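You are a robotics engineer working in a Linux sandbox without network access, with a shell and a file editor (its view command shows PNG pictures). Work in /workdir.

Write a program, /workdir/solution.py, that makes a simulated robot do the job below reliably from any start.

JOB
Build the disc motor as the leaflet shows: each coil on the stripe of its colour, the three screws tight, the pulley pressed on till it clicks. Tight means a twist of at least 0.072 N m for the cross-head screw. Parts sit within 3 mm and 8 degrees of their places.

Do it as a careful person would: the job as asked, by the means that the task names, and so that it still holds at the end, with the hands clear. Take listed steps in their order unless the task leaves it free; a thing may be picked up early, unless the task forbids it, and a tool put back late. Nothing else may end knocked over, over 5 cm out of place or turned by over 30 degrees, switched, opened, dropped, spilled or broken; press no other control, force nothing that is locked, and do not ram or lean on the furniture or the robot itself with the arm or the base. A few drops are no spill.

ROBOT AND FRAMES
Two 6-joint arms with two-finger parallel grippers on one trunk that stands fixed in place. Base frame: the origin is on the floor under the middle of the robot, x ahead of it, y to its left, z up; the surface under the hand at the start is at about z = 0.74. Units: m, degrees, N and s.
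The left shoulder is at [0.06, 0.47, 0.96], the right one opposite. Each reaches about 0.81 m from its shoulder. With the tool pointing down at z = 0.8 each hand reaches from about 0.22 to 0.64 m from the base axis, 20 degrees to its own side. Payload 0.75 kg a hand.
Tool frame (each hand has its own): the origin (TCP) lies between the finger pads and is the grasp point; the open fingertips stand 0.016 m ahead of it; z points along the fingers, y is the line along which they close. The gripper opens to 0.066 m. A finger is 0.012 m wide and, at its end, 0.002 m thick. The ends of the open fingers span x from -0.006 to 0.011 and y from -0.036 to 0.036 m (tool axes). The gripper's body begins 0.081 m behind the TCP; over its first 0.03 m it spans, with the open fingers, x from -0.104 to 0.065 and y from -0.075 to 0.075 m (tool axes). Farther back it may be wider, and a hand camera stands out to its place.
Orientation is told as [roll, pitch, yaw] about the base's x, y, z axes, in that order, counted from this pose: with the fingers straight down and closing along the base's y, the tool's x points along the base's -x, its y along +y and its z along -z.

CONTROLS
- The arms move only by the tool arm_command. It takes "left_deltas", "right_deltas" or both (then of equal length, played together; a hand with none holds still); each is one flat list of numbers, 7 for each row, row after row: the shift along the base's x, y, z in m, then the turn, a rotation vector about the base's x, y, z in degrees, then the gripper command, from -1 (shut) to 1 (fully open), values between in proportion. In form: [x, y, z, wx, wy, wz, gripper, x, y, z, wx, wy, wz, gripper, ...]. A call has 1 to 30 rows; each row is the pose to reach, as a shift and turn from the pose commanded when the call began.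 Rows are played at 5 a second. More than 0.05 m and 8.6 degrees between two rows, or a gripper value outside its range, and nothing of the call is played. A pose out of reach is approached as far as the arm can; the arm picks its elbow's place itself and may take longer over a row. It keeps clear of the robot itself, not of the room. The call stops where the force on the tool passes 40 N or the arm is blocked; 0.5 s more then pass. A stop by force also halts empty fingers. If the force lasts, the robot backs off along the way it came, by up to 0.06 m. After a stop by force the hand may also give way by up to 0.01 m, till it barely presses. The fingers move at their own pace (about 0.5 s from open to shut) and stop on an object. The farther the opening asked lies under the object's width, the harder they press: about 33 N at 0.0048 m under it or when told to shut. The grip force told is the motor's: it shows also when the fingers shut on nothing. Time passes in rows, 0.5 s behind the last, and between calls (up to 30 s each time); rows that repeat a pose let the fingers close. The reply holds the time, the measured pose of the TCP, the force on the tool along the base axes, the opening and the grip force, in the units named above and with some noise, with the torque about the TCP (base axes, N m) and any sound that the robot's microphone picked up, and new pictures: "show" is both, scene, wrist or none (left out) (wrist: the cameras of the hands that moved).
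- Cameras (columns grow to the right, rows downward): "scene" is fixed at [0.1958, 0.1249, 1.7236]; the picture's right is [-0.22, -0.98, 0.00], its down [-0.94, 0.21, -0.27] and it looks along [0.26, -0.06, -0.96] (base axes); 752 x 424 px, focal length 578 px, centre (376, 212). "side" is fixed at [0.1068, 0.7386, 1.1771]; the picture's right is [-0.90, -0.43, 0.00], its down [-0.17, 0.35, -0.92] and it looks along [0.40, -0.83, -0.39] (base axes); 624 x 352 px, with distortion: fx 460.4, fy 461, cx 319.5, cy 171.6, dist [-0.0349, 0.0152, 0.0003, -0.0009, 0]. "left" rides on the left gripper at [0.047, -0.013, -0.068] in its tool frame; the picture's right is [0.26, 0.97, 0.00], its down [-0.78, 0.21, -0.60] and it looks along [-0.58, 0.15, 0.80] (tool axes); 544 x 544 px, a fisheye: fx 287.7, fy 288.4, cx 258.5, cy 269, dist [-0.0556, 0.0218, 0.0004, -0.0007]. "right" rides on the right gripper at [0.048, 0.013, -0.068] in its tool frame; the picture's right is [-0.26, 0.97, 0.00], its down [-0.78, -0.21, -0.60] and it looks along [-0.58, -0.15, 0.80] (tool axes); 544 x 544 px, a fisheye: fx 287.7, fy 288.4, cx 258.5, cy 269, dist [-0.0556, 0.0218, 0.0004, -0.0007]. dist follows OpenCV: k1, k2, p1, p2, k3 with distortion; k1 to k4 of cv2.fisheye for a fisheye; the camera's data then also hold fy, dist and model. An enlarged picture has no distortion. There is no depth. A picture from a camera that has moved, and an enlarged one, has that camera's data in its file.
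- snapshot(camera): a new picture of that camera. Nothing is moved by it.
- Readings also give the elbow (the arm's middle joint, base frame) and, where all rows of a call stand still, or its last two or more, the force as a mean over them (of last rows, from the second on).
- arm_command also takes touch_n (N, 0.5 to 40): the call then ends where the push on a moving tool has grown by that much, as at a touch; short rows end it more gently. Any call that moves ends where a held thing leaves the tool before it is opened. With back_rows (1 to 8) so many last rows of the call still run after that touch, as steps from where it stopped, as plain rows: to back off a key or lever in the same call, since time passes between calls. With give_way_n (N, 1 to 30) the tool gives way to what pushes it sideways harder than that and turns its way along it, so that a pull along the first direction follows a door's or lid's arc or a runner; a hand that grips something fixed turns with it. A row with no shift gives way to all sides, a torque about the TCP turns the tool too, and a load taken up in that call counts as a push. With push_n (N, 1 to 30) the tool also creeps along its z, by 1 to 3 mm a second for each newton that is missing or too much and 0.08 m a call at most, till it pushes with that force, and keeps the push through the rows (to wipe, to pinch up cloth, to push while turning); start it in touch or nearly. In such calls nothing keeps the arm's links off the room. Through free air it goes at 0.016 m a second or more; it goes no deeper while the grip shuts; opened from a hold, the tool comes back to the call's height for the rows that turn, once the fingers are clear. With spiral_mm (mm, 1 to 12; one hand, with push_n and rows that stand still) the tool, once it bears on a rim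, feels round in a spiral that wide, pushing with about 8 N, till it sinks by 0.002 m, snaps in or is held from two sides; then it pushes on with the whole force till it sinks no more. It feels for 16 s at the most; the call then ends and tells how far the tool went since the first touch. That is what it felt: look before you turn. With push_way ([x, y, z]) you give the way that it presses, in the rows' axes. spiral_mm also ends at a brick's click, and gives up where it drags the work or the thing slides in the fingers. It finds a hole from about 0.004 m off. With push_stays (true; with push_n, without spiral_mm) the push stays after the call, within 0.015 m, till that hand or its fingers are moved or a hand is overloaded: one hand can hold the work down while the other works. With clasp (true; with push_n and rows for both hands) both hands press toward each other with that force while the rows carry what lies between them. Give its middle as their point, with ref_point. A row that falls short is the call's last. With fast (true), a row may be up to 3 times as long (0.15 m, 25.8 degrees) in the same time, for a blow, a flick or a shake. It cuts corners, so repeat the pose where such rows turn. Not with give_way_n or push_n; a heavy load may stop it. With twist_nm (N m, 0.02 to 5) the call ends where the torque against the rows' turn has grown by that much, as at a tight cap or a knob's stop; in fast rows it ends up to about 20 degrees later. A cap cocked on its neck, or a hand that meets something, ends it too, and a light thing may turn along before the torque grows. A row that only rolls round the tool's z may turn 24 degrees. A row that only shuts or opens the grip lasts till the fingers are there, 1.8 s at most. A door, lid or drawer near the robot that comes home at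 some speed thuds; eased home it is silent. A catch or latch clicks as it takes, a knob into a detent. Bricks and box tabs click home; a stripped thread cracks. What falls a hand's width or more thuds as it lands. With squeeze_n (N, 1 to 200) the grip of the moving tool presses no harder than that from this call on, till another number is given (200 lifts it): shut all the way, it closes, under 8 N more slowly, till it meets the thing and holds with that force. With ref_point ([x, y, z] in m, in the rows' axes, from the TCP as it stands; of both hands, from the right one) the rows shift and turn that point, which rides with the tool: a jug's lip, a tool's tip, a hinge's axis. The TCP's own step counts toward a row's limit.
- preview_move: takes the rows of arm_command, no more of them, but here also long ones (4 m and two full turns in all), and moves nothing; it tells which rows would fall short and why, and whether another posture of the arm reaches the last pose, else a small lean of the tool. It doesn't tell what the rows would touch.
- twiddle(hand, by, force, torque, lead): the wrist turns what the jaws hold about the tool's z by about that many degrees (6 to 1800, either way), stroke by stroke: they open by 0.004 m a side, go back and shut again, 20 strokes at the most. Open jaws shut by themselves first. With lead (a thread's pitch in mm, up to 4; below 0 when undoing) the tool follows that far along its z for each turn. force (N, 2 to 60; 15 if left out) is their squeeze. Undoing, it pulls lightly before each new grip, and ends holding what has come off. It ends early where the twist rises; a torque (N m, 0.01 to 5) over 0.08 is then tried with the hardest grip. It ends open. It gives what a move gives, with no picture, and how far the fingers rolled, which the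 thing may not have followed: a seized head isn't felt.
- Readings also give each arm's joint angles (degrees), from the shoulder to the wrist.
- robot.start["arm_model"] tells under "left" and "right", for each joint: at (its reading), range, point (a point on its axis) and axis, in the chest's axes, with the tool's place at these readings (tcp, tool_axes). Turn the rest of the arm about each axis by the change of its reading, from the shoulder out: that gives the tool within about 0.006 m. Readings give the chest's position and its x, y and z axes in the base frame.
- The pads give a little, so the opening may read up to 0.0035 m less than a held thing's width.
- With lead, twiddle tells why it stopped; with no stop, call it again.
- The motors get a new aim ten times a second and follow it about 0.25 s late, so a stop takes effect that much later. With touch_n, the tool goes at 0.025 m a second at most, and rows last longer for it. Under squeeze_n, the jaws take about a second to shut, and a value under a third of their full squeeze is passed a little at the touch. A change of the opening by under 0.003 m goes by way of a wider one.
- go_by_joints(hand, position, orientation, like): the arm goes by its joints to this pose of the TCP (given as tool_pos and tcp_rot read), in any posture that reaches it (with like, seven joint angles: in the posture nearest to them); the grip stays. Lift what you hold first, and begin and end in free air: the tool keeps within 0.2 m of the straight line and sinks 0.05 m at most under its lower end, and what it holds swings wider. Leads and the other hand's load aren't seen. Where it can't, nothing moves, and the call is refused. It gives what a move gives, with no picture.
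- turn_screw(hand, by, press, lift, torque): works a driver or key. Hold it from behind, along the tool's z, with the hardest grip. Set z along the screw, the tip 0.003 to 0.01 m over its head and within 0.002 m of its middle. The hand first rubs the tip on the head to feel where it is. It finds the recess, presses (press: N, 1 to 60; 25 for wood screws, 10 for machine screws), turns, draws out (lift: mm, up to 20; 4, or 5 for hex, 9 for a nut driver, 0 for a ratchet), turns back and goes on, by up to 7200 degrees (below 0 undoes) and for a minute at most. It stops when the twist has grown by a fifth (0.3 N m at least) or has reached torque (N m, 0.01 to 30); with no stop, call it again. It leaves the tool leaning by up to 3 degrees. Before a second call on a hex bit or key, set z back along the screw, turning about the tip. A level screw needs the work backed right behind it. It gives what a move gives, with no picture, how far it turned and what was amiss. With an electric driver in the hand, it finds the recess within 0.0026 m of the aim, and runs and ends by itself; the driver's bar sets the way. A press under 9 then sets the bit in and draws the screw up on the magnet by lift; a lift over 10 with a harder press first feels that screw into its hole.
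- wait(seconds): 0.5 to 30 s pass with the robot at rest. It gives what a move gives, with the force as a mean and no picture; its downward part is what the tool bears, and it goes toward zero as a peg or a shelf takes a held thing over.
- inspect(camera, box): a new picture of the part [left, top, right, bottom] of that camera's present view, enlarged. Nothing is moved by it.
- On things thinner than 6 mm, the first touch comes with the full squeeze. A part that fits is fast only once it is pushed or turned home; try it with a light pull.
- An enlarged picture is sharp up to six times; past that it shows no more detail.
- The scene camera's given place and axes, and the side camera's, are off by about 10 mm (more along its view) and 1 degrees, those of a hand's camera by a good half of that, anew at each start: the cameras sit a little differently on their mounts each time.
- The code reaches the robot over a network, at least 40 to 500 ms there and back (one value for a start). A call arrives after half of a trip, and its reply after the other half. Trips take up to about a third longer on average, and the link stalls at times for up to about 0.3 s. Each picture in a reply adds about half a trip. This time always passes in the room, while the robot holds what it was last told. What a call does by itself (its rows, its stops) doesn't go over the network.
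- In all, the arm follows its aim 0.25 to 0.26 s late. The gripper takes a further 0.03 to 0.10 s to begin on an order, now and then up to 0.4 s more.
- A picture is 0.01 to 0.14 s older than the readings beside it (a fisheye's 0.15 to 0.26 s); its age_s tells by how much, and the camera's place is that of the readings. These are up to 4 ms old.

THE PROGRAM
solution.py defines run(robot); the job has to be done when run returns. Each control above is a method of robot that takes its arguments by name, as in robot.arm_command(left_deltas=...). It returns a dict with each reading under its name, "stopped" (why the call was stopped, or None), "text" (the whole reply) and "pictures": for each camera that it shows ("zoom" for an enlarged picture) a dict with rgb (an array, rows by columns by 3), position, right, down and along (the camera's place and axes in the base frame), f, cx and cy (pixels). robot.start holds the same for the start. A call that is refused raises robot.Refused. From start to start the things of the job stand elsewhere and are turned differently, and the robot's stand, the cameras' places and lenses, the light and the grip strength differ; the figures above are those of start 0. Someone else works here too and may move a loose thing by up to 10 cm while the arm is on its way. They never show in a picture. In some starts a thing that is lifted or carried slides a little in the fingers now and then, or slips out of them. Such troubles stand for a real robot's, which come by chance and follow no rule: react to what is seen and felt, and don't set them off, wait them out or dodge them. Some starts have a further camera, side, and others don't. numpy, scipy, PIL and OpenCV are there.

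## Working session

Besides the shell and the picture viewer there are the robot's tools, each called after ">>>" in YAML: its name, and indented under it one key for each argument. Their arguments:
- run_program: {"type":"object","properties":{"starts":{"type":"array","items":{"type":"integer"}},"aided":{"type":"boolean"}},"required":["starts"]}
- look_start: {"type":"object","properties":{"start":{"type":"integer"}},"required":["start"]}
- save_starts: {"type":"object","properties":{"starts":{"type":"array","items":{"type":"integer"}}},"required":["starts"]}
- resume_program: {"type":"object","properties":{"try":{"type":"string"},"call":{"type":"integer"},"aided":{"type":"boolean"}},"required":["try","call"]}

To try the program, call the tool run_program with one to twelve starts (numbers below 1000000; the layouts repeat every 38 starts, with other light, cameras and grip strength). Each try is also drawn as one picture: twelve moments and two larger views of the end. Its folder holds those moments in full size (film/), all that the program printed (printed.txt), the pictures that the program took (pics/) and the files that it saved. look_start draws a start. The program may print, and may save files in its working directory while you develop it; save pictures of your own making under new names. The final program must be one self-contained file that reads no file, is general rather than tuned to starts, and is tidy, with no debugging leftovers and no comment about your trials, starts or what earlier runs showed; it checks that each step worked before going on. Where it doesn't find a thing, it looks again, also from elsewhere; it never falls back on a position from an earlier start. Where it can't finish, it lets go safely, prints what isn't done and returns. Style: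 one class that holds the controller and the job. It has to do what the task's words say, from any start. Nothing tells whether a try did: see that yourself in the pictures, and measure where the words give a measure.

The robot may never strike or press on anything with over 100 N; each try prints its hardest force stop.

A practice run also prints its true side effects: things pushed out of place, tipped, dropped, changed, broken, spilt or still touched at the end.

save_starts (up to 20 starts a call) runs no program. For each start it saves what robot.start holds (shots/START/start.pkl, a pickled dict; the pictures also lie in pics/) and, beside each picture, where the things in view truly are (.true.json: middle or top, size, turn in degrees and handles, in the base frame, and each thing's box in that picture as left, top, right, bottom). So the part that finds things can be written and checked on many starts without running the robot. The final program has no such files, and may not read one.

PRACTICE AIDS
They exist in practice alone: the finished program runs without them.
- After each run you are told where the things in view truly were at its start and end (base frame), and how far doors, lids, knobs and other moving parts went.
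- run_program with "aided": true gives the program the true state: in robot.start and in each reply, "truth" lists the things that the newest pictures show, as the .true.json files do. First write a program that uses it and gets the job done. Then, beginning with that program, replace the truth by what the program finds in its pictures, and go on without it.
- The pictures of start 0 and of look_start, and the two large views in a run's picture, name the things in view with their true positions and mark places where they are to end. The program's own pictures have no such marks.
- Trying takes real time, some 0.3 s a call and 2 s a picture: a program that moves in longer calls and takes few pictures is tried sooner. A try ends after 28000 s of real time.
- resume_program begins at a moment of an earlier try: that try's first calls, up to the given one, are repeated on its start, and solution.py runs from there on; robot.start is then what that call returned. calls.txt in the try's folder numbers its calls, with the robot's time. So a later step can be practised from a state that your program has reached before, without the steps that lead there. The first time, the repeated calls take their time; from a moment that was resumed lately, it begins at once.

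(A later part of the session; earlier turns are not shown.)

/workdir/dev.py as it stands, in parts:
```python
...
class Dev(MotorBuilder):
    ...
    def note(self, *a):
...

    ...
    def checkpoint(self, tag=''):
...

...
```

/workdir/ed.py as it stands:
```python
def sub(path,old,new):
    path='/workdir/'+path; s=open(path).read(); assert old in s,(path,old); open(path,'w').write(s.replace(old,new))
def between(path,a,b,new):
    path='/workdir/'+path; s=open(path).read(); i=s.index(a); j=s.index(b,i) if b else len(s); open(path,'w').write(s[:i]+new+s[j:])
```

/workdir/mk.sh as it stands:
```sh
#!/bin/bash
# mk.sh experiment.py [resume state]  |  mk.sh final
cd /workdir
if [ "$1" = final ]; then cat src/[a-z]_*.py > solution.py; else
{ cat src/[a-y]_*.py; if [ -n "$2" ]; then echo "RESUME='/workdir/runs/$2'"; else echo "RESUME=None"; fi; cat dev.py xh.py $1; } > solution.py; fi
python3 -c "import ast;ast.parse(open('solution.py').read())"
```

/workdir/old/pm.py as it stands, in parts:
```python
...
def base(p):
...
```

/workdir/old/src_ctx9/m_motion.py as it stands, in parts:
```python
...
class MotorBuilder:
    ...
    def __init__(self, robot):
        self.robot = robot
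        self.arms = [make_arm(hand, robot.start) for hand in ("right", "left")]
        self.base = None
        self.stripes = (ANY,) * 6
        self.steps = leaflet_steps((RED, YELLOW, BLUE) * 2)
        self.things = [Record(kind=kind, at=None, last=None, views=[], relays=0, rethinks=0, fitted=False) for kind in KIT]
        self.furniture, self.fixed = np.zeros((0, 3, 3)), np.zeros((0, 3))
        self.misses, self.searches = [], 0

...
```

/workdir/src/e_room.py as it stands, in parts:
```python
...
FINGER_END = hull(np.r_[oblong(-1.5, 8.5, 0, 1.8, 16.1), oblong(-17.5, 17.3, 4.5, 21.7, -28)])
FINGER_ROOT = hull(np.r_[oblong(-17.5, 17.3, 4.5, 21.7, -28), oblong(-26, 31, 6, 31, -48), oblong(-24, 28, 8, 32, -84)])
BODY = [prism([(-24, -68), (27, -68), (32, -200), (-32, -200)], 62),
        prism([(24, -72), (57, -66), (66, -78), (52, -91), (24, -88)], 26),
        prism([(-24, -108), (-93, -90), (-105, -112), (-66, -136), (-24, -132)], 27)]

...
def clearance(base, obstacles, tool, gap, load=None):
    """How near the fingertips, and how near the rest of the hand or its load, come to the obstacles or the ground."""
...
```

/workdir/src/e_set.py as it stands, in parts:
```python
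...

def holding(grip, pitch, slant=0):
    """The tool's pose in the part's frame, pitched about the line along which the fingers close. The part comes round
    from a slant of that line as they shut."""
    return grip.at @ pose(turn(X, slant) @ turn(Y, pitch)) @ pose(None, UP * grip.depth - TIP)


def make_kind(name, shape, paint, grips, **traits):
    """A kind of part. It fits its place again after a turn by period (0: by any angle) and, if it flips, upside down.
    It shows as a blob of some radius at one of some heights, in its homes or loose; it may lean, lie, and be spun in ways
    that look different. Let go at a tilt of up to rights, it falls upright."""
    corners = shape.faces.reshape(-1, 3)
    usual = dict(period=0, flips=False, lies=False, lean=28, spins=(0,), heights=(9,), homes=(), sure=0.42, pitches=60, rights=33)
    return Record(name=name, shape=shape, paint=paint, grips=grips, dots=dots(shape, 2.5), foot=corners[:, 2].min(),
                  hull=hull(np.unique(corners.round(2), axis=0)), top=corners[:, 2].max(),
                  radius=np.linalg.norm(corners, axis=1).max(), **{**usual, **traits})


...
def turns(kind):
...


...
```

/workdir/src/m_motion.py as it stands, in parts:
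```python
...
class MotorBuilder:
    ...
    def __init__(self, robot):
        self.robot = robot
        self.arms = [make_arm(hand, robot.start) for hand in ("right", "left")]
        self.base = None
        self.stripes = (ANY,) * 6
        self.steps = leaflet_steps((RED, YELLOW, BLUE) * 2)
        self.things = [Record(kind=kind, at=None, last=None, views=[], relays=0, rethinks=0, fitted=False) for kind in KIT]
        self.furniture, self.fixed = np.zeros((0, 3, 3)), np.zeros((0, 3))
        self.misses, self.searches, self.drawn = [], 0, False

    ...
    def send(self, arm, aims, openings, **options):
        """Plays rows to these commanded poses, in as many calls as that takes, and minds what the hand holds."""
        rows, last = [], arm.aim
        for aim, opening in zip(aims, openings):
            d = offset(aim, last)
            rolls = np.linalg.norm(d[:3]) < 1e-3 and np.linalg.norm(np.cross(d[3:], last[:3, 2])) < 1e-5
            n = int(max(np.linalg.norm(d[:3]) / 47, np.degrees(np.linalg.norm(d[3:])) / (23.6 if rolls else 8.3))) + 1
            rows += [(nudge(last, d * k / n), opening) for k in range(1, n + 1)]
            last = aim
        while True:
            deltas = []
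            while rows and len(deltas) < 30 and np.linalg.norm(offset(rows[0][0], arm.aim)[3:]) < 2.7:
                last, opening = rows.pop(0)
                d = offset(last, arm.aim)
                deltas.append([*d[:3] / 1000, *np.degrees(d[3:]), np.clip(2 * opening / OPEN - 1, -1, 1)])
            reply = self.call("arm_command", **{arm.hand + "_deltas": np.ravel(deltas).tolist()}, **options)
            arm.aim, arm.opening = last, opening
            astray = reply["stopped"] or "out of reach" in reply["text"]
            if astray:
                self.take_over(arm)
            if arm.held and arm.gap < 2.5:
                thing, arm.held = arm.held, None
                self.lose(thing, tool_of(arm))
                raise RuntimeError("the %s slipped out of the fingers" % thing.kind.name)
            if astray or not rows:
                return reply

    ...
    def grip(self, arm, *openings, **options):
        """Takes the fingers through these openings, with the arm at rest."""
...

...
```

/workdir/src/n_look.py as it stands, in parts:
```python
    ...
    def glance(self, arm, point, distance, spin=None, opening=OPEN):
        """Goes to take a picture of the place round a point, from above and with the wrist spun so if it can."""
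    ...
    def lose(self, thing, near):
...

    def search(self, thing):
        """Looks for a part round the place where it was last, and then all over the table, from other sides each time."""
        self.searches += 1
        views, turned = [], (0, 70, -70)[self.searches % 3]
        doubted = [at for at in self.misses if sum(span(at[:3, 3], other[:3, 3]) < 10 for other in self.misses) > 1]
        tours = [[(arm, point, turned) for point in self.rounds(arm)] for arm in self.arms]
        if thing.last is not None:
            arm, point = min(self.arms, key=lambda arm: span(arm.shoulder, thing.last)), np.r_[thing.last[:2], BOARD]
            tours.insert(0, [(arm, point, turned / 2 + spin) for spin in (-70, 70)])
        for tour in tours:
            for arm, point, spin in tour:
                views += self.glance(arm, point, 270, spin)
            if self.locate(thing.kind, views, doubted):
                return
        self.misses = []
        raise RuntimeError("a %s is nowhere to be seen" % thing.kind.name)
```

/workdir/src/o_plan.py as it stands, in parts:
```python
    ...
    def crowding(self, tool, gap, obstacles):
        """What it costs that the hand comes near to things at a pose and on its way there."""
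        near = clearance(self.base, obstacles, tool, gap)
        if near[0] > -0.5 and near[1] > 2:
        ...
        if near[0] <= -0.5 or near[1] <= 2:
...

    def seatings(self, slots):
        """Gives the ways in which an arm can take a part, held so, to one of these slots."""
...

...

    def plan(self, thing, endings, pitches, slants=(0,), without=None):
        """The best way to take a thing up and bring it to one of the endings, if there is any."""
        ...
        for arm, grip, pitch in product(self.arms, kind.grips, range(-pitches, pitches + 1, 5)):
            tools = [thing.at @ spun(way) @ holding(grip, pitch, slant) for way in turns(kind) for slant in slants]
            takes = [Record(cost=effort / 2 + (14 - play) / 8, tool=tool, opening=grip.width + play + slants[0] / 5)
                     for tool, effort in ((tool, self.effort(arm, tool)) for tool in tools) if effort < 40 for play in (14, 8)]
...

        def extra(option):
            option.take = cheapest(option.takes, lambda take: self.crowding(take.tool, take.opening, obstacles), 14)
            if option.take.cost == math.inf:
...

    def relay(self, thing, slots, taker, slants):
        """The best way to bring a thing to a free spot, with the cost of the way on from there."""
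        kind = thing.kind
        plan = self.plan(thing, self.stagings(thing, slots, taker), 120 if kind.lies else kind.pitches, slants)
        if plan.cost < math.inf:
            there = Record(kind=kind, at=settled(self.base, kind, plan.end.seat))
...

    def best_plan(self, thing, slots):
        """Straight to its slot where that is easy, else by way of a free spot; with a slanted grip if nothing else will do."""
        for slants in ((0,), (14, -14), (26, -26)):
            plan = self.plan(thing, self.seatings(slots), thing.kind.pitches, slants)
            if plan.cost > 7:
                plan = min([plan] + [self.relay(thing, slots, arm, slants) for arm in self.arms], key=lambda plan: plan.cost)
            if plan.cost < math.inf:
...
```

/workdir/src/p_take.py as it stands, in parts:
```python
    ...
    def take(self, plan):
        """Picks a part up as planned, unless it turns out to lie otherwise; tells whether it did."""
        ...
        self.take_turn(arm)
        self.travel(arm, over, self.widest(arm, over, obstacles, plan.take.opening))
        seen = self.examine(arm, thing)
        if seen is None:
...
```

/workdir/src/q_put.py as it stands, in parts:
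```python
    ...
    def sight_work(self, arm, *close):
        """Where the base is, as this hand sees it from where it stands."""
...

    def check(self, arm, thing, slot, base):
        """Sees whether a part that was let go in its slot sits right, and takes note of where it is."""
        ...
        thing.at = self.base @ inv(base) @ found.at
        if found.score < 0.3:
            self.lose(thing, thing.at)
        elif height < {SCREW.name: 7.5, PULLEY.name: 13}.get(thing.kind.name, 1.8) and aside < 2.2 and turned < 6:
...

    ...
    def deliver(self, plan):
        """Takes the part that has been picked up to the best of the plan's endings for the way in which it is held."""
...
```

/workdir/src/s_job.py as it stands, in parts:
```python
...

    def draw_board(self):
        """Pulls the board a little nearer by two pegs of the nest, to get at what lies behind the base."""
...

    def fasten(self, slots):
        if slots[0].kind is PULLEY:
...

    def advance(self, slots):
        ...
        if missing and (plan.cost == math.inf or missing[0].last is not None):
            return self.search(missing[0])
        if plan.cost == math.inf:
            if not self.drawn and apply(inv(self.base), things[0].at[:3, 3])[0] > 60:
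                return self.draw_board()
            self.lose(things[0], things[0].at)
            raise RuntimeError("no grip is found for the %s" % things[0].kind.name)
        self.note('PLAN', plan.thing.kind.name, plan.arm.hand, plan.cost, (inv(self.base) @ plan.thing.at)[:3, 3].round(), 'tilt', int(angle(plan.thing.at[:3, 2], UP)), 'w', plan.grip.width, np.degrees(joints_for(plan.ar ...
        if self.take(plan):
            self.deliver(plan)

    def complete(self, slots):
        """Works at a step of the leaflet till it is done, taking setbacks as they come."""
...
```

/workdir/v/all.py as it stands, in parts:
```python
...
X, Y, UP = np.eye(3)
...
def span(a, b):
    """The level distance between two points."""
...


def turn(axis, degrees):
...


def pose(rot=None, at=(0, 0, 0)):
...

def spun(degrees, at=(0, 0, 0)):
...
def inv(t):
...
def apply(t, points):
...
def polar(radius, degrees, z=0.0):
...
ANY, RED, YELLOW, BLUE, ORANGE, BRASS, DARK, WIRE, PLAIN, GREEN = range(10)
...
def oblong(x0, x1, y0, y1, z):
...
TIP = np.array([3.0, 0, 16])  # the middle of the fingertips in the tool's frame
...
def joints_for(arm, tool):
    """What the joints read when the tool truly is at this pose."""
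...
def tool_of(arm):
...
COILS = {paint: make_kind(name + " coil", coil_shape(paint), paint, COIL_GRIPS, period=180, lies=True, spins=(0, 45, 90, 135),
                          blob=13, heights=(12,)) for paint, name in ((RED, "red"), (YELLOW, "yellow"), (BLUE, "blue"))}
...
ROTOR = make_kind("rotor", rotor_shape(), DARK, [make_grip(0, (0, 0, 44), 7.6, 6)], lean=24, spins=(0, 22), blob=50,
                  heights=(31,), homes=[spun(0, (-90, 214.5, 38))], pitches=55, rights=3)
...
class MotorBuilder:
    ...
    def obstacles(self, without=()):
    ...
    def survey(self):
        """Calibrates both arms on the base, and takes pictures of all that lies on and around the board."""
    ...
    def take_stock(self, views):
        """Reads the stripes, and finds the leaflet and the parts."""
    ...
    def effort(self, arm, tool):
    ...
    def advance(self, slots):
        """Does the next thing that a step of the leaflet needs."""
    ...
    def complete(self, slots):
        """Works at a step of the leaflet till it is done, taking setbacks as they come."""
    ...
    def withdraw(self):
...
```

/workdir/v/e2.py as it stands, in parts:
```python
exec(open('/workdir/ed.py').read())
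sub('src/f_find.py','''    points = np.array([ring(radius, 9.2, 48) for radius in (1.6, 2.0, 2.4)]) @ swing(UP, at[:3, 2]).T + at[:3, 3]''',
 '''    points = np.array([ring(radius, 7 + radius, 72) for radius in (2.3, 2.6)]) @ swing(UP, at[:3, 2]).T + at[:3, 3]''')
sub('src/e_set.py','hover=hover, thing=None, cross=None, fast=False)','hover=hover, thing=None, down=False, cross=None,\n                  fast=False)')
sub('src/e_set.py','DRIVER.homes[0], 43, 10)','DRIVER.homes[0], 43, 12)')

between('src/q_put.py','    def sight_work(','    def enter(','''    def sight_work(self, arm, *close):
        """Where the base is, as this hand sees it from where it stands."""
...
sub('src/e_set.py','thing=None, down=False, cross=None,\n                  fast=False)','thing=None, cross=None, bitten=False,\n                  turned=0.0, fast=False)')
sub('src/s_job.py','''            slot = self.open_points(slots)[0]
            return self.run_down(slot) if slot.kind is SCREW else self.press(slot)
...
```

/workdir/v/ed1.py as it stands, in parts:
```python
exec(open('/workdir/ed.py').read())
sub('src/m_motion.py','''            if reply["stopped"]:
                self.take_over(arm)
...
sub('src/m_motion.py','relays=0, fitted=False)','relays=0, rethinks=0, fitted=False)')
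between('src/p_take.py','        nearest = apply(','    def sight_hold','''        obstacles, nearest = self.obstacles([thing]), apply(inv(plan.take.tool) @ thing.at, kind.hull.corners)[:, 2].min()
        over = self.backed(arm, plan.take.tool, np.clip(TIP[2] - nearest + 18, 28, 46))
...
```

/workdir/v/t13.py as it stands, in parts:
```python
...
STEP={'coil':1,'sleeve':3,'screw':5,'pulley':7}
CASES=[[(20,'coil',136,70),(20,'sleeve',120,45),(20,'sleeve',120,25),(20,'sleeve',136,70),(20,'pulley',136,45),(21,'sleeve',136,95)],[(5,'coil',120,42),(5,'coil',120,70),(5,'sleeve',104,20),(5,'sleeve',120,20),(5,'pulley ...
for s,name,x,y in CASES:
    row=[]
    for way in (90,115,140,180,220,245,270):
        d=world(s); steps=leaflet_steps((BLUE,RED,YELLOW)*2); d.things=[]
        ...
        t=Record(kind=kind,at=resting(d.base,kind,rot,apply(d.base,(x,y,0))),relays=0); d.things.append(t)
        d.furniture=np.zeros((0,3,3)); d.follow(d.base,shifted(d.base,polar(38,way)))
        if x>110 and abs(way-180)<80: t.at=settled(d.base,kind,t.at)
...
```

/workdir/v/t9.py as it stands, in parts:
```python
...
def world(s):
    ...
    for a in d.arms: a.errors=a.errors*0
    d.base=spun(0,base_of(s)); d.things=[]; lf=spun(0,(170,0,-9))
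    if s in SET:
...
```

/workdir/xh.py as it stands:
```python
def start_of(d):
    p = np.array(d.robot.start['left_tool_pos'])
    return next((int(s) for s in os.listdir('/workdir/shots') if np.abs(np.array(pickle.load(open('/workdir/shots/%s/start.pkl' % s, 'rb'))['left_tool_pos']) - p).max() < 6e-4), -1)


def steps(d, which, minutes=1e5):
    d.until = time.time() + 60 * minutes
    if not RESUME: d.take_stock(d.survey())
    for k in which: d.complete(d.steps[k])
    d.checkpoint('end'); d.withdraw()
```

View /workdir/v/a.png

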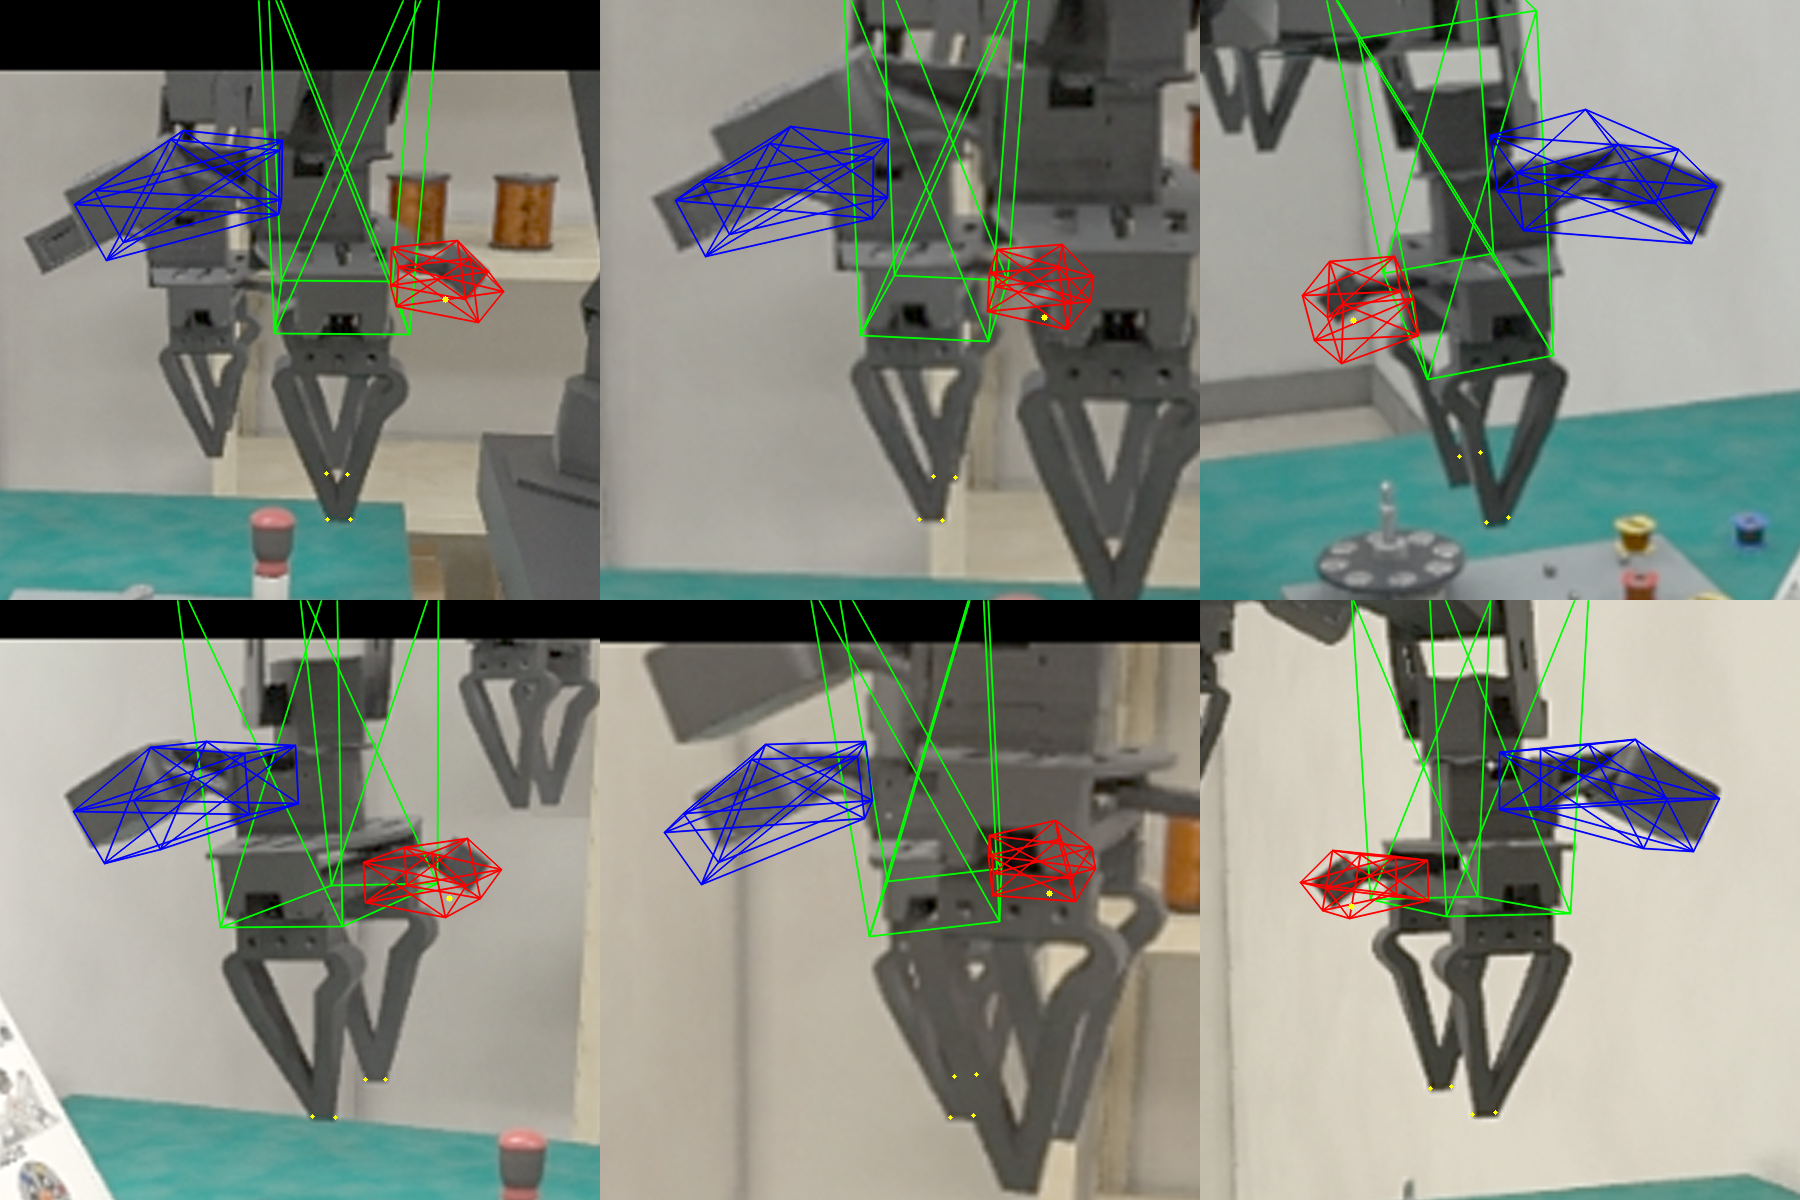

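```bash
cd /workdir && cp src/s_job.py old/s_job_with_draw.py && python3 - <<'E'
exec(open('/workdir/ed.py').read())
between('src/s_job.py','    def draw_board(','    def fasten(','')
sub('src/s_job.py','''            if not self.drawn and apply(inv(self.base), things[0].at[:3, 3])[0] > 60:
                return self.draw_board()
''','')
sub('src/m_motion.py','self.misses, self.searches, self.drawn = [], 0, False','self.misses, self.searches = [], 0')
sub('src/e_room.py','(-32, -200)], 62)','(-32, -200)], 74)')
sub('src/e_room.py','(-105, -112)','(-107, -114)')
between('src/e_set.py','def holding(','def make_kind(','''def holding(grip, pitch, slant=0, twist=0):
    """The tool's pose in the part's frame, pitched about the line along which the fingers close. The part comes round
    from a slant or a twist of that line as they shut."""
    return grip.at @ pose(turn(UP, twist) @ turn(X, slant) @ turn(Y, pitch)) @ pose(None, UP * grip.depth - TIP)


''')
sub('src/o_plan.py','''slants=(0,), without=None):''','''skews=((0, 0),), without=None):''')
sub('src/o_plan.py','''            tools = [thing.at @ spun(way) @ holding(grip, pitch, slant) for way in turns(kind) for slant in slants]
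            takes = [Record(cost=effort / 2 + (14 - play) / 8, tool=tool, opening=grip.width + play + slants[0] / 5)''','''            tools = [thing.at @ spun(way) @ holding(grip, pitch, *skew) for way in turns(kind) for skew in skews]
            takes = [Record(cost=effort / 2 + (14 - play) / 8, tool=tool, opening=grip.width + play + np.max(skews) / 5)''')
sub('src/o_plan.py','take.opening, obstacles), 14)','take.opening, obstacles), 14 * len(skews))')
sub('src/o_plan.py','taker, slants):','taker, skews):')
sub('src/o_plan.py','kind.pitches, slants)\n        if plan.cost <','kind.pitches, skews)\n        if plan.cost <')
sub('src/o_plan.py','''with a slanted grip if nothing else will do."""
        for slants in ((0,), (14, -14), (26, -26)):
            plan = self.plan(thing, self.seatings(slots), thing.kind.pitches, slants)''','''with a skew grip if nothing else will do."""
        twists = (0, 13, -13, 25, -25) if thing.kind.period else (0, 7)
        for skews in ([(0, 0)], [(14, 0), (-14, 0)], [(26, 0), (-26, 0)], list(product((0, 8, -8, 19, -19, 33, -33), twists))):
            plan = self.plan(thing, self.seatings(slots), thing.kind.pitches, skews)''')
sub('src/o_plan.py','self.relay(thing, slots, arm, slants)','self.relay(thing, slots, arm, skews)')
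s=open('/workdir/v/t13.py').read()
s=s.replace("(90,115,140,180,220,245,270)","(0,)").replace("polar(38,way)","polar(0,way)").replace("[(20,'coil',136,70),(20,'sleeve',120,45),(20,'sleeve',120,25),(20,'sleeve',136,70),(20,'pulley',136,45),(21,'sleeve',136,95)]","[(20,'coil',136,45),(20,'sleeve',136,45),(20,'sleeve',136,20),(20,'pulley',120,20),(20,'pulley',136,45),(21,'sleeve',136,95)]")
open('/workdir/v/t13.py','w').write(s)
E
(timeout 560 python3 v/t13.py 0 > v/o1.txt 2>&1 & (timeout 300 python3 v/t9.py 12 5 20;timeout 260 python3 v/t13.py 1) > v/o2.txt 2>&1; wait); cat v/o1.txt v/o2.txt
```

```text
20 coil 136 45   15r(31s)
20 sleeve 136 45  inf (44s)
20 sleeve 136 20  inf (74s)
20 pulley 120 20   19d(83s)
20 pulley 136 45  inf (56s)
21 sleeve 136 95  inf (53s)
===== 5 [ 530. -120.]
red coil [ 26. 282.  11.] t4: l cost 7.9 (take 0.2 tilt 13 elb 54; end 2.9 tilt 9 elb 52) pitch 9 w26 -> [-85. 160.   9.] t0 2.7s
yellow coil [121. -15.   7.] t30: r cost 15.1 (take 8.1 tilt 30 elb 25; end 2.0 tilt 30 elb 59) pitch 50 w28 -> [  75. -260.   13.] t19 2.3s
red coil [116. 288.   7.] t26: l cost 12.8 (take 1.3 tilt 32 elb 41; end 3.9 tilt 25 elb 68) pitch 45 w26 -> [-85. 160.  13.] t19 1.5s
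yellow coil [120.  42.   5.] t24 NO PLAN
sleeve [  7. 166.   6.] t7: l cost 7.5 (take 4.0 tilt 16 elb 31; end 1.1 tilt 9 elb 72) pitch 10 w18 -> [-145.  180.    7.] t0 6.9s
===== 20 [480. -70.]
red coil [ 87. 324.   0.] t0: l cost 3.8 (take 0.2 tilt 4 elb 50; end 3.9 tilt 9 elb 55) pitch 4 w24 -> [-85.  80.  10.] t4 3.1s
blue coil [107.  82.   9.] t0: l cost 9.1 (take 1.9 tilt 39 elb 38; end 4.8 tilt 25 elb 70) pitch 39 w28 -> [-85.  80.  12.] t14 2.7s
red coil [-181.  213.    5.] t24: r cost 7.4 (take 0.9 tilt 30 elb 45; end 1.2 tilt 14 elb 79) pitch 24 w28 -> [  75. -260.   11.] t9 3.9s
yellow coil [-72. 310.   0.] t0: l cost 3.3 (take 0.0 tilt 4 elb 95; end 3.4 tilt 9 elb 55) pitch 4 w26 -> [-85.  80.  10.] t4 3.2s
blue coil [135. 188.   4.] t90: l cost 45.6 (take 1.3 tilt 35 elb 46; end 15.3 tilt 29 elb 56) pitch 125 w24 -> [-85.  80.  14.] t95 2.3s
blue coil [-85.  80.  13.] t90: r cost 13.7 (take 1.4 tilt 30 elb 76; end 1.8 tilt 40 elb 59) pitch 59 w24 -> [ -65. -160.   13.] t19 3.8s
sleeve [120.  25.   1.] t38 NO PLAN
5 coil 120 42  inf (33s)
5 coil 120 70  inf (26s)
5 sleeve 104 20    8d( 6s)
5 sleeve 120 20  inf (70s)
5 pulley 120 45  inf (56s)
```

```bash
cd /workdir && cat > v/t10.py <<'E'
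import sys
sys.argv=['x','99']
exec(open('/workdir/v/t9.py').read())
def who(d,ob,tool,gap):
    near=apply(inv(tool),ob); f=np.c_[near[:,0],abs(near[:,1])-gap/2,near[:,2]]; out=[]
    for n,s,p in (('end',FINGER_END,f),('root',FINGER_ROOT,f),('body',BODY[0],near),('cam',BODY[1],near),('back',BODY[2],near)):
        D=(p@s.planes[:,:3].T+s.planes[:,3]).max(1); k=D.argmin()
        if D[k]<4: out.append('%s %.1f %s'%(n,D[k],apply(inv(d.base),ob[k]).round()))
    return out
for s,name in ((5,'yellow coil'),(20,'sleeve')):
    d=world(s); t=[t for t in d.things if t.kind.name==name and (inv(d.base)@t.at)[0,3]>110 and (inv(d.base)@t.at)[1,3]>0][0]
    print(s,d.base[:3,3],(inv(d.base)@t.at)[:3,3],t.at[:3,2])
    d.things=[u for u in d.things if u is t or u.kind.paint not in COILS]
    if s==20:
        d.things.append(Record(kind=ROTOR,at=d.base@spun(0,UP*38.3)))
    ob=d.obstacles([t]); out=[]; arm=d.arms[0]
    for grip,pitch,way,slant,twist in product(t.kind.grips,range(-120,121,5),turns(t.kind),(0,8,-8,19,-19,33,-33),(0,13,-13,25,-25) if s==5 else (0,)):
        tool=t.at@spun(way)@holding(grip,pitch,slant,twist)
        e=d.effort(arm,tool)
        if e<40:
            gap=grip.width+10; c=clearance(d.base,ob,tool,gap); c2=clearance(d.base,ob,tool@pose(None,-UP*15),gap)
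            out.append((min(c[1],c[0]+2.5),np.round(c,1),np.round(c2,1),grip.width,pitch,slant,twist,round(e,1),np.degrees(joints_for(arm,tool)).round(),tool,gap))
    out.sort(key=lambda o:-o[0]); print(len(out))
    for o in out[:12]: print(*o[1:-2],who(d,ob,*o[-2:]))
E
python3 v/t10.py
```

```text
5 [ 530. -120.  749.] [120.15  42.16   5.11] [0.41 0.03 0.91]
632
[10.8 -4.2] [9.9 0.1] 26 60 0 13 7.4 [  35.  -11.   28.   -9.   37. -155.] ['root 1.0 [67. -6. 57.]', 'body -4.2 [69.  0. 62.]']
[ 2.9 -4.4] [8.4 2.8] 26 55 33 13 7.2 [  29.  -12.   33.   31.   32. -166.] ['root 2.6 [71. -2. 34.]', 'body -4.4 [70. -4. 60.]']
[ 9.1 -4.8] [ 9.6 -3.5] 26 65 -19 13 7.3 [  38.  -11.   31.  -31.   35. -151.] ['root -2.7 [70. -4. 60.]', 'body -4.8 [64.  4. 63.]', 'back 0.5 [  2. -36.  30.]']
[ 5.  -5.4] [ 5.7 -6.2] 27.9 70 -33 -25 8.1 [  41.  -11.   35.  -50.   34. -145.] ['root -4.2 [71. -2. 60.]', 'body -4.7 [64.  4. 63.]', 'back -5.4 [  2. -36.  30.]']
[ 6.8 -5.9] [10.   3.7] 26 55 -33 -13 6.0 [ 34. -13.  33.  -1.  31. 156.] ['body -5.9 [65.  5. 62.]']
[11.4 -6. ] [12.6 -3.9] 27.9 -65 8 -25 6.5 [ 37. -11.  29. -24.  35.  33.] ['root -2.8 [66. -7. 60.]', 'body -5.3 [67.  0. 63.]', 'cam -6.0 [57.  0. 60.]']
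[ 2.5 -6. ] [7.9 1.5] 27.9 55 33 -25 6.7 [  30.  -12.   34.   27.   31. -161.] ['root 1.0 [69. -4. 37.]', 'body -6.0 [70. -4. 60.]']
[ 8.5 -6.1] [8.9 1. ] 26 60 8 13 6.3 [  34.  -12.   31.   -2.   33. -155.] ['root 1.9 [67. -6. 52.]', 'body -6.1 [68. -3. 62.]']
[ 6.9 -6.1] [ 9.8 -3.1] 27.9 60 -8 25 7.6 [ 28. -10.  30.  33.  36. 143.] ['root -2.2 [60.  6. 60.]', 'body -6.1 [67.  0. 63.]']
[ 6.7 -6.3] [10.1 -1.2] 26 60 -8 -13 7.1 [ 29. -11.  31.  30.  35. 147.] ['root -0.3 [60.  6. 60.]', 'body -6.3 [67.  0. 63.]', 'back 1.4 [  4. -42.  28.]']
[ 8.5 -6.4] [ 8.5 -0.8] 27.9 60 8 -25 6.5 [  34.  -11.   30.   -5.   35. -151.] ['root 0.0 [67. -6. 52.]', 'body -6.4 [67.  0. 63.]']
[ 4.  -6.5] [ 5.2 -4.7] 26 50 33 25 7.6 [  31.  -10.   27.   12.   38. -142.] ['root -4.2 [70. -4. 43.]', 'body -6.5 [67. -4. 62.]']
20 [480. -70. 749.] [120.  25.   1.] [0.62 0.   0.79]
568
[-1.4  0.2] [1.7 2.5] 18 -60 -8 0 6.7 [ 31. -11.  29.  34.  45.  -8.] ['end 2.2 [108. -10.  16.]', 'root 0.2 [71.  2. 60.]']
[-3.  -0.7] [0.6 1.4] 18 -65 -19 0 5.1 [ 30. -14.  40.  49.  37. -13.] ['end 0.0 [107.  -8.   8.]', 'root -0.7 [71.  0. 60.]']
[-3.7  1.3] [1.  3.9] 18 60 -8 0 7.9 [  38.  -10.   25.    0.   50. -163.] ['end -3.7 [110.  -7.  19.]', 'body 1.3 [67.  0. 63.]', 'back 1.5 [ 2. -3. 65.]']
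[-4.1 -0. ] [-2.7  4.6] 18 -60 -8 0 5.6 [ 35. -11.  28.  12.  45.  19.] ['end -4.1 [110.  -7.  16.]', 'cam -0.0 [62. -3. 63.]']
[-2.7 -1.9] [-0.2 -0.2] 18 65 19 0 6.2 [ 30. -15.  42.  51.  35. 165.] ['end -2.6 [108.  -8.   4.]', 'root -1.9 [71.  0. 60.]', 'back -0.4 [  8. -49.  38.]']
[-2.9 -2.1] [0.  6.6] 18 -65 8 0 3.9 [ 39. -14.  32.  -2.  40.  19.] ['end -2.9 [110.  -5.  19.]', 'body -1.8 [67.  0. 63.]', 'cam -2.1 [60. -3. 62.]']
[-4.6  2.9] [-3.5 10.2] 18 -55 -33 0 6.3 [ 31. -11.  31.  37.  44.  18.] ['end -4.6 [107.  -8.   8.]', 'root 2.9 [105. -10.  19.]', 'cam 3.9 [62. -3. 63.]']
[-3.8 -2.2] [ 1.2 -0.5] 18 120 8 0 6.3 [ 31. -11.  30.  35.  45.  -8.] ['end 1.4 [108.  -6.   8.]', 'root -2.2 [71.  2. 60.]']
[-4.2 -2.5] [3.9 6.8] 18 -65 19 0 4.8 [ 40. -12.  30. -10.  43.  16.] ['end 0.9 [109.  -3.  19.]', 'body -2.5 [64.  4. 63.]', 'cam -2.3 [60. -3. 62.]']
[-5.1 -1.4] [-2.9  5.2] 18 120 0 0 6.5 [ 37. -10.  25.   6.  48.  18.] ['end -5.1 [110.  -8.  19.]', 'body 1.0 [69.  0. 62.]', 'cam -1.4 [62. -3. 63.]']
[-5.2 -1.8] [-2.7  5.2] 18 -65 0 0 3.4 [ 37. -14.  35.   4.  38.  20.] ['end -5.2 [110.  -8.  19.]', 'body -1.4 [68. -3. 62.]', 'cam -1.8 [60. -3. 62.]']
[-5.2  2.7] [1.2 5.2] 18 120 19 0 7.3 [ 29. -10.  31.  44.  45.  -7.] ['end 0.1 [108.  -6.   4.]', 'root 2.7 [71.  0. 60.]']
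```

```bash
cd /workdir && python3 - <<'E'
exec(open('/workdir/ed.py').read())
sub('src/e_room.py','[(-24, -68), (27, -68), (32, -200)','[(-24, -81), (27, -81), (32, -200)')
sub('src/e_room.py','oblong(-24, 28, 8, 32, -84)','oblong(-24, 28, 6, 36, -84)')
E
python3 v/t10.py; (timeout 500 python3 v/t9.py 12 5 > v/o1.txt 2>&1 & timeout 500 python3 v/t9.py 12 20 > v/o2.txt 2>&1; wait); cat v/o1.txt v/o2.txt
```

```text
5 [ 530. -120.  749.] [120.15  42.16   5.11] [0.41 0.03 0.91]
632
[2.9 2.2] [8.4 3.1] 26 55 33 13 7.2 [  29.  -12.   33.   31.   32. -166.] ['root 2.6 [71. -2. 34.]', 'body 2.2 [63. -5. 62.]']
[6.8 1.8] [10.   5.1] 26 55 -33 -13 6.0 [ 34. -13.  33.  -1.  31. 156.] ['body 1.8 [62. -3. 63.]']
[-1.3  1.5] [9.3 3.6] 27.9 55 -33 25 5.7 [ 33. -13.  33.   3.  30. 151.] ['root 3.7 [59.  5. 45.]', 'body 1.5 [60. -3. 62.]']
[3.1 1. ] [9.1 1.7] 26 60 -19 -13 5.8 [ 30. -13.  35.  21.  29. 146.] ['root 1.9 [60.  5. 51.]', 'body 1.0 [62. -3. 63.]']
[2.5 1. ] [7.9 1.6] 27.9 55 33 -25 6.7 [  30.  -12.   34.   27.   31. -161.] ['root 1.0 [69. -4. 37.]', 'body 1.7 [62. -3. 63.]']
[8.5 0.8] [8.9 0.7] 26 60 8 13 6.3 [  34.  -12.   31.   -2.   33. -155.] ['root 0.8 [67. -6. 52.]', 'body 2.3 [60. -3. 62.]']
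[5.7 0.6] [7.8 0.5] 26 60 19 13 5.8 [  32.  -13.   35.   10.   29. -158.] ['root 0.6 [69. -5. 42.]', 'body 0.9 [60. -3. 62.]']
[3.3 0.1] [ 9.  -0.1] 27.9 60 -19 25 5.9 [ 30. -13.  35.  25.  30. 141.] ['root 0.1 [60.  5. 51.]', 'body 1.2 [62. -3. 63.]']
[10.8 -0.3] [ 9.9 -0.4] 26 60 0 13 7.4 [  35.  -11.   28.   -9.   37. -155.] ['root -0.3 [66. -7. 60.]', 'body 3.5 [60. -3. 62.]']
[ 3.7 -0.4] [8.1 3.1] 26 60 -33 -13 5.7 [ 33. -15.  40.   5.  22. 150.] ['end 3.7 [64. 36. 12.]', 'root 3.2 [60.  6. 38.]', 'body -0.4 [60. -3. 62.]', 'back 3.9 [ 18. -48.  12.]']
[-1.2 -0.6] [7.9 1.6] 27.9 60 -33 25 5.6 [ 32. -15.  40.  12.  22. 143.] ['end 2.8 [66. 35. 12.]', 'root 1.7 [59.  4. 39.]', 'body -0.6 [60. -3. 62.]', 'back 3.4 [ 20. -50.  12.]']
[ 8.5 -0.8] [ 8.5 -1.2] 27.9 60 8 -25 6.5 [  34.  -11.   30.   -5.   35. -151.] ['root -0.8 [67. -6. 54.]', 'body 2.7 [60. -3. 62.]']
20 [480. -70. 749.] [120.  25.   1.] [0.62 0.   0.79]
568
[-1.4  0.2] [1.7 2.5] 18 -60 -8 0 6.7 [ 31. -11.  29.  34.  45.  -8.] ['end 2.2 [108. -10.  16.]', 'root 0.2 [71.  2. 60.]']
[-2.8  1.9] [2.2 4.3] 18 65 -19 0 5.2 [  40.  -14.   33.  -10.   41. -164.] ['end -2.8 [110.  -5.  19.]', 'back 1.9 [ -3. -10.  49.]']
[-3.  -0.7] [0.6 1.4] 18 -65 -19 0 5.1 [ 30. -14.  40.  49.  37. -13.] ['end 0.0 [107.  -8.   8.]', 'root -0.7 [71.  0. 60.]']
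[-3.7  1.5] [1.  3.9] 18 60 -8 0 7.9 [  38.  -10.   25.    0.   50. -163.] ['end -3.7 [110.  -7.  19.]', 'back 1.5 [ 2. -3. 65.]']
[-4.1 -0. ] [-2.7  4.9] 18 -60 -8 0 5.6 [ 35. -11.  28.  12.  45.  19.] ['end -4.1 [110.  -7.  16.]', 'cam -0.0 [62. -3. 63.]']
[-4.  -1.9] [-0.9  7.6] 18 -65 -33 0 6.3 [ 28. -13.  41.  62.  38. -13.] ['end -2.8 [107.  -8.   2.]']
[-2.7 -1.9] [-0.2 -0.2] 18 65 19 0 6.2 [ 30. -15.  42.  51.  35. 165.] ['end -2.6 [108.  -8.   4.]', 'root -1.9 [71.  0. 60.]', 'back -0.4 [  8. -49.  38.]']
[-2.9 -2.1] [0.  6.2] 18 -65 8 0 3.9 [ 39. -14.  32.  -2.  40.  19.] ['end -2.9 [110.  -5.  19.]', 'cam -2.1 [60. -3. 62.]']
[-4.6  2.9] [-3.5 10.5] 18 -55 -33 0 6.3 [ 31. -11.  31.  37.  44.  18.] ['end -4.6 [107.  -8.   8.]', 'root 2.9 [105. -10.  19.]', 'cam 3.9 [62. -3. 63.]']
[-3.8 -2.2] [ 1.2 -0.5] 18 120 8 0 6.3 [ 31. -11.  30.  35.  45.  -8.] ['end 1.4 [108.  -6.   8.]', 'root -2.2 [71.  2. 60.]']
[-4.2 -2.3] [3.9 6.8] 18 -65 19 0 4.8 [ 40. -12.  30. -10.  43.  16.] ['end 0.9 [109.  -3.  19.]', 'cam -2.3 [60. -3. 62.]']
[-5.  -1.8] [ 0.9 -1.5] 18 -70 0 0 5.9 [ 43. -11.  28. -21.  46.  49.] ['end -5.0 [104.  -3.  20.]', 'root -1.8 [65. -7. 46.]', 'cam -1.6 [57. -2. 60.]']
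===== 5 [ 530. -120.]
red coil [ 26. 282.  11.] t4: l cost 7.9 (take 0.2 tilt 13 elb 54; end 2.9 tilt 9 elb 52) pitch 9 w26 -> [-85. 160.   9.] t0 2.5s
yellow coil [121. -15.   7.] t30: r cost 15.1 (take 8.1 tilt 30 elb 25; end 2.0 tilt 30 elb 59) pitch 50 w28 -> [  75. -260.   13.] t19 1.7s
red coil [116. 288.   7.] t26: l cost 12.8 (take 1.3 tilt 32 elb 41; end 3.9 tilt 25 elb 68) pitch 45 w26 -> [-85. 160.  13.] t19 2.0s
yellow coil [120.  42.   5.] t24: r cost 16.8 (take 9.1 tilt 37 elb 30; end 2.8 tilt 39 elb 54) pitch 60 w26 -> [  -5. -380.    4.] t19 40.5s
sleeve [  7. 166.   6.] t7: l cost 7.5 (take 4.0 tilt 16 elb 31; end 1.1 tilt 9 elb 72) pitch 10 w18 -> [-145.  180.    7.] t0 10.6s
===== 20 [480. -70.]
red coil [ 87. 324.   0.] t0: l cost 3.8 (take 0.2 tilt 4 elb 50; end 3.9 tilt 9 elb 55) pitch 4 w24 -> [-85.  80.  10.] t4 3.3s
blue coil [107.  82.   9.] t0: l cost 9.1 (take 1.9 tilt 39 elb 38; end 4.8 tilt 25 elb 70) pitch 39 w28 -> [-85.  80.  12.] t14 2.9s
red coil [-181.  213.    5.] t24: r cost 7.4 (take 0.9 tilt 30 elb 45; end 1.2 tilt 14 elb 79) pitch 24 w28 -> [  75. -260.   11.] t9 3.5s
yellow coil [-72. 310.   0.] t0: l cost 3.3 (take 0.0 tilt 4 elb 95; end 3.4 tilt 9 elb 55) pitch 4 w26 -> [-85.  80.  10.] t4 2.9s
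blue coil [135. 188.   4.] t90: l cost 45.6 (take 1.3 tilt 35 elb 46; end 15.3 tilt 29 elb 56) pitch 125 w24 -> [-85.  80.  14.] t95 2.2s
blue coil [-85.  80.  13.] t90: r cost 13.7 (take 1.4 tilt 30 elb 76; end 1.8 tilt 40 elb 59) pitch 59 w24 -> [ -65. -160.   13.] t19 3.9s
sleeve [120.  25.   1.] t38 NO PLAN
```

```bash
cd /workdir && python3 - <<'E'
exec(open('/workdir/ed.py').read())
sub('src/m_motion.py','self.misses, self.searches = [], 0','self.misses, self.searches, self.leeway = [], 0, 0.0')
sub('src/m_motion.py','self.lose(thing, tool_of(arm))','self.lose(thing, tool_of(arm) @ arm.hold)')
between('src/o_plan.py','        near = clearance(self.base, obstacles, tool, gap)','    def seatings','''        near, least = clearance(self.base, obstacles, tool, gap), np.array([-0.5, 2]) - self.leeway
        if all(near > least):
            near = np.minimum(near, clearance(self.base, obstacles, tool @ pose(None, -UP * 15), gap))
        return (max(0, 3.5 - near[0]) / 1.5) ** 2 + (max(0, 12 - near[1]) / 4) ** 2 if all(near > least) else math.inf

''')
sub('src/p_take.py','''plan.take.opening))
        doubtful''','''plan.take.opening)) + self.leeway
        doubtful''')
sub('src/s_job.py','''            self.lose(things[0], things[0].at)
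''','''            self.leeway = min(self.leeway + 2.5, 5)
            self.lose(things[0], things[0].at)
''')
sub('src/s_job.py','''            self.deliver(plan)
''','''            self.deliver(plan)
            self.leeway = 0.0
''')
sub('src/s_job.py','return self.search(missing[0])','return self.search(missing[0], empty)')
sub('src/n_look.py','''    def search(self, thing):
        """Looks for a part round the place where it was last, and then all over the table, from other sides each time."""''','''    def search(self, thing, slots=()):
        """Looks for a part round the place where it was last, and then all over the table, from other sides each time; at
        last in the slot that it may have fallen into."""''')
sub('src/n_look.py','''        self.misses = []
        raise RuntimeError("a %s is nowhere to be seen" % thing.kind.name)
''','''        self.misses = []
        for slot in slots if thing.last is not None else ():
            arm, point = tours[0][0][0], apply(self.base, slot.seat[:3, 3])
            if slot.kind is thing.kind and span(point, thing.last) < 25 and self.glance(arm, point, 130, turned):
                self.check(arm, thing, slot, self.sight_work(arm), 0.5)
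        if thing.at is None:
            raise RuntimeError("a %s is nowhere to be seen" % thing.kind.name)
''')
sub('src/q_put.py','def check(self, arm, thing, slot, base):','def check(self, arm, thing, slot, base, sure=0.3):')
sub('src/q_put.py','''        if found.score < 0.3:
            self.lose(thing, thing.at)''','''        if found.score < sure:
            self.lose(thing, thing.at)''')
sub('v/t9.py',"d.things=[]; lf","d.things=[]; d.leeway=float(os.environ.get('LEE',0)); lf")
E
grep -h -c "slipped" runs/0*/notes.txt | sort | uniq -c; grep -l "slipped" runs/0*/notes.txt; grep -h PLAN runs/02[0-9]*/notes.txt runs/03*/notes.txt | wc -l; (LEE=2.5 timeout 500 python3 v/t9.py 12 20 > v/o1.txt 2>&1 & timeout 500 python3 v/t9.py 22 0 1 2 3 4 6 7 8 9 10 11 12 13 > v/o2.txt 2>&1; wait); cat v/o1.txt; grep -c . v/o2.txt; grep "NO PLAN\|Error" v/o2.txt
```

```text
     47 0
84
===== 20 [480. -70.]
red coil [ 87. 324.   0.] t0: l cost 3.8 (take 0.2 tilt 4 elb 50; end 3.9 tilt 9 elb 55) pitch 4 w24 -> [-85.  80.  10.] t4 4.0s
blue coil [107.  82.   9.] t0: l cost 9.1 (take 1.9 tilt 39 elb 38; end 4.8 tilt 25 elb 70) pitch 39 w28 -> [-85.  80.  12.] t14 3.8s
red coil [-181.  213.    5.] t24: r cost 7.4 (take 0.9 tilt 30 elb 45; end 1.2 tilt 14 elb 79) pitch 24 w28 -> [  75. -260.   11.] t9 4.5s
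yellow coil [-72. 310.   0.] t0: l cost 3.3 (take 0.0 tilt 4 elb 95; end 3.4 tilt 9 elb 55) pitch 4 w26 -> [-85.  80.  10.] t4 3.9s
blue coil [135. 188.   4.] t90: l cost 45.6 (take 1.3 tilt 35 elb 46; end 15.3 tilt 29 elb 56) pitch 125 w24 -> [-85.  80.  14.] t95 2.7s
blue coil [-85.  80.  13.] t90: r cost 13.7 (take 1.4 tilt 30 elb 76; end 1.8 tilt 40 elb 59) pitch 59 w24 -> [ -65. -160.   13.] t19 4.2s
sleeve [120.  25.   1.] t38: r cost 32.4 (take 25.3 tilt 40 elb 29; end 7.6 tilt 45 elb 58) pitch 60 w18 -> [-145.  -40.    9.] t14 15.7s
61
```

```bash
cd /workdir && rm -f STOP && cat > x13.py <<'E'


def experiment(d):
    s = start_of(d); d.note('start', s); d.until = time.time() + 60 * 42
    d.take_stock(d.survey())
    screws = {1: (1, 0), 22: (2,), 5: (0,), 9: (2, 0), 16: (1, 0), 11: (1,)}
    if s == 5:
        d.complete([slot for slot in d.steps[1] if slot.kind is COILS[YELLOW]])
    if s in screws:
        d.complete(d.steps[4])
        if s in (22, 11):
            for _ in range(14):
                if any(slot.thing is None for slot in d.steps[5]):
                    try: d.advance(d.steps[5])
                    except RuntimeError: pass
        d.complete([d.steps[5][k] for k in screws[s]])
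    else:
        for k in (0, 2, 3, 4, 6, 7): d.complete(d.steps[k])
    d.checkpoint('end'); d.withdraw()
E
./mk.sh x13.py
```

```text
(no output)
```

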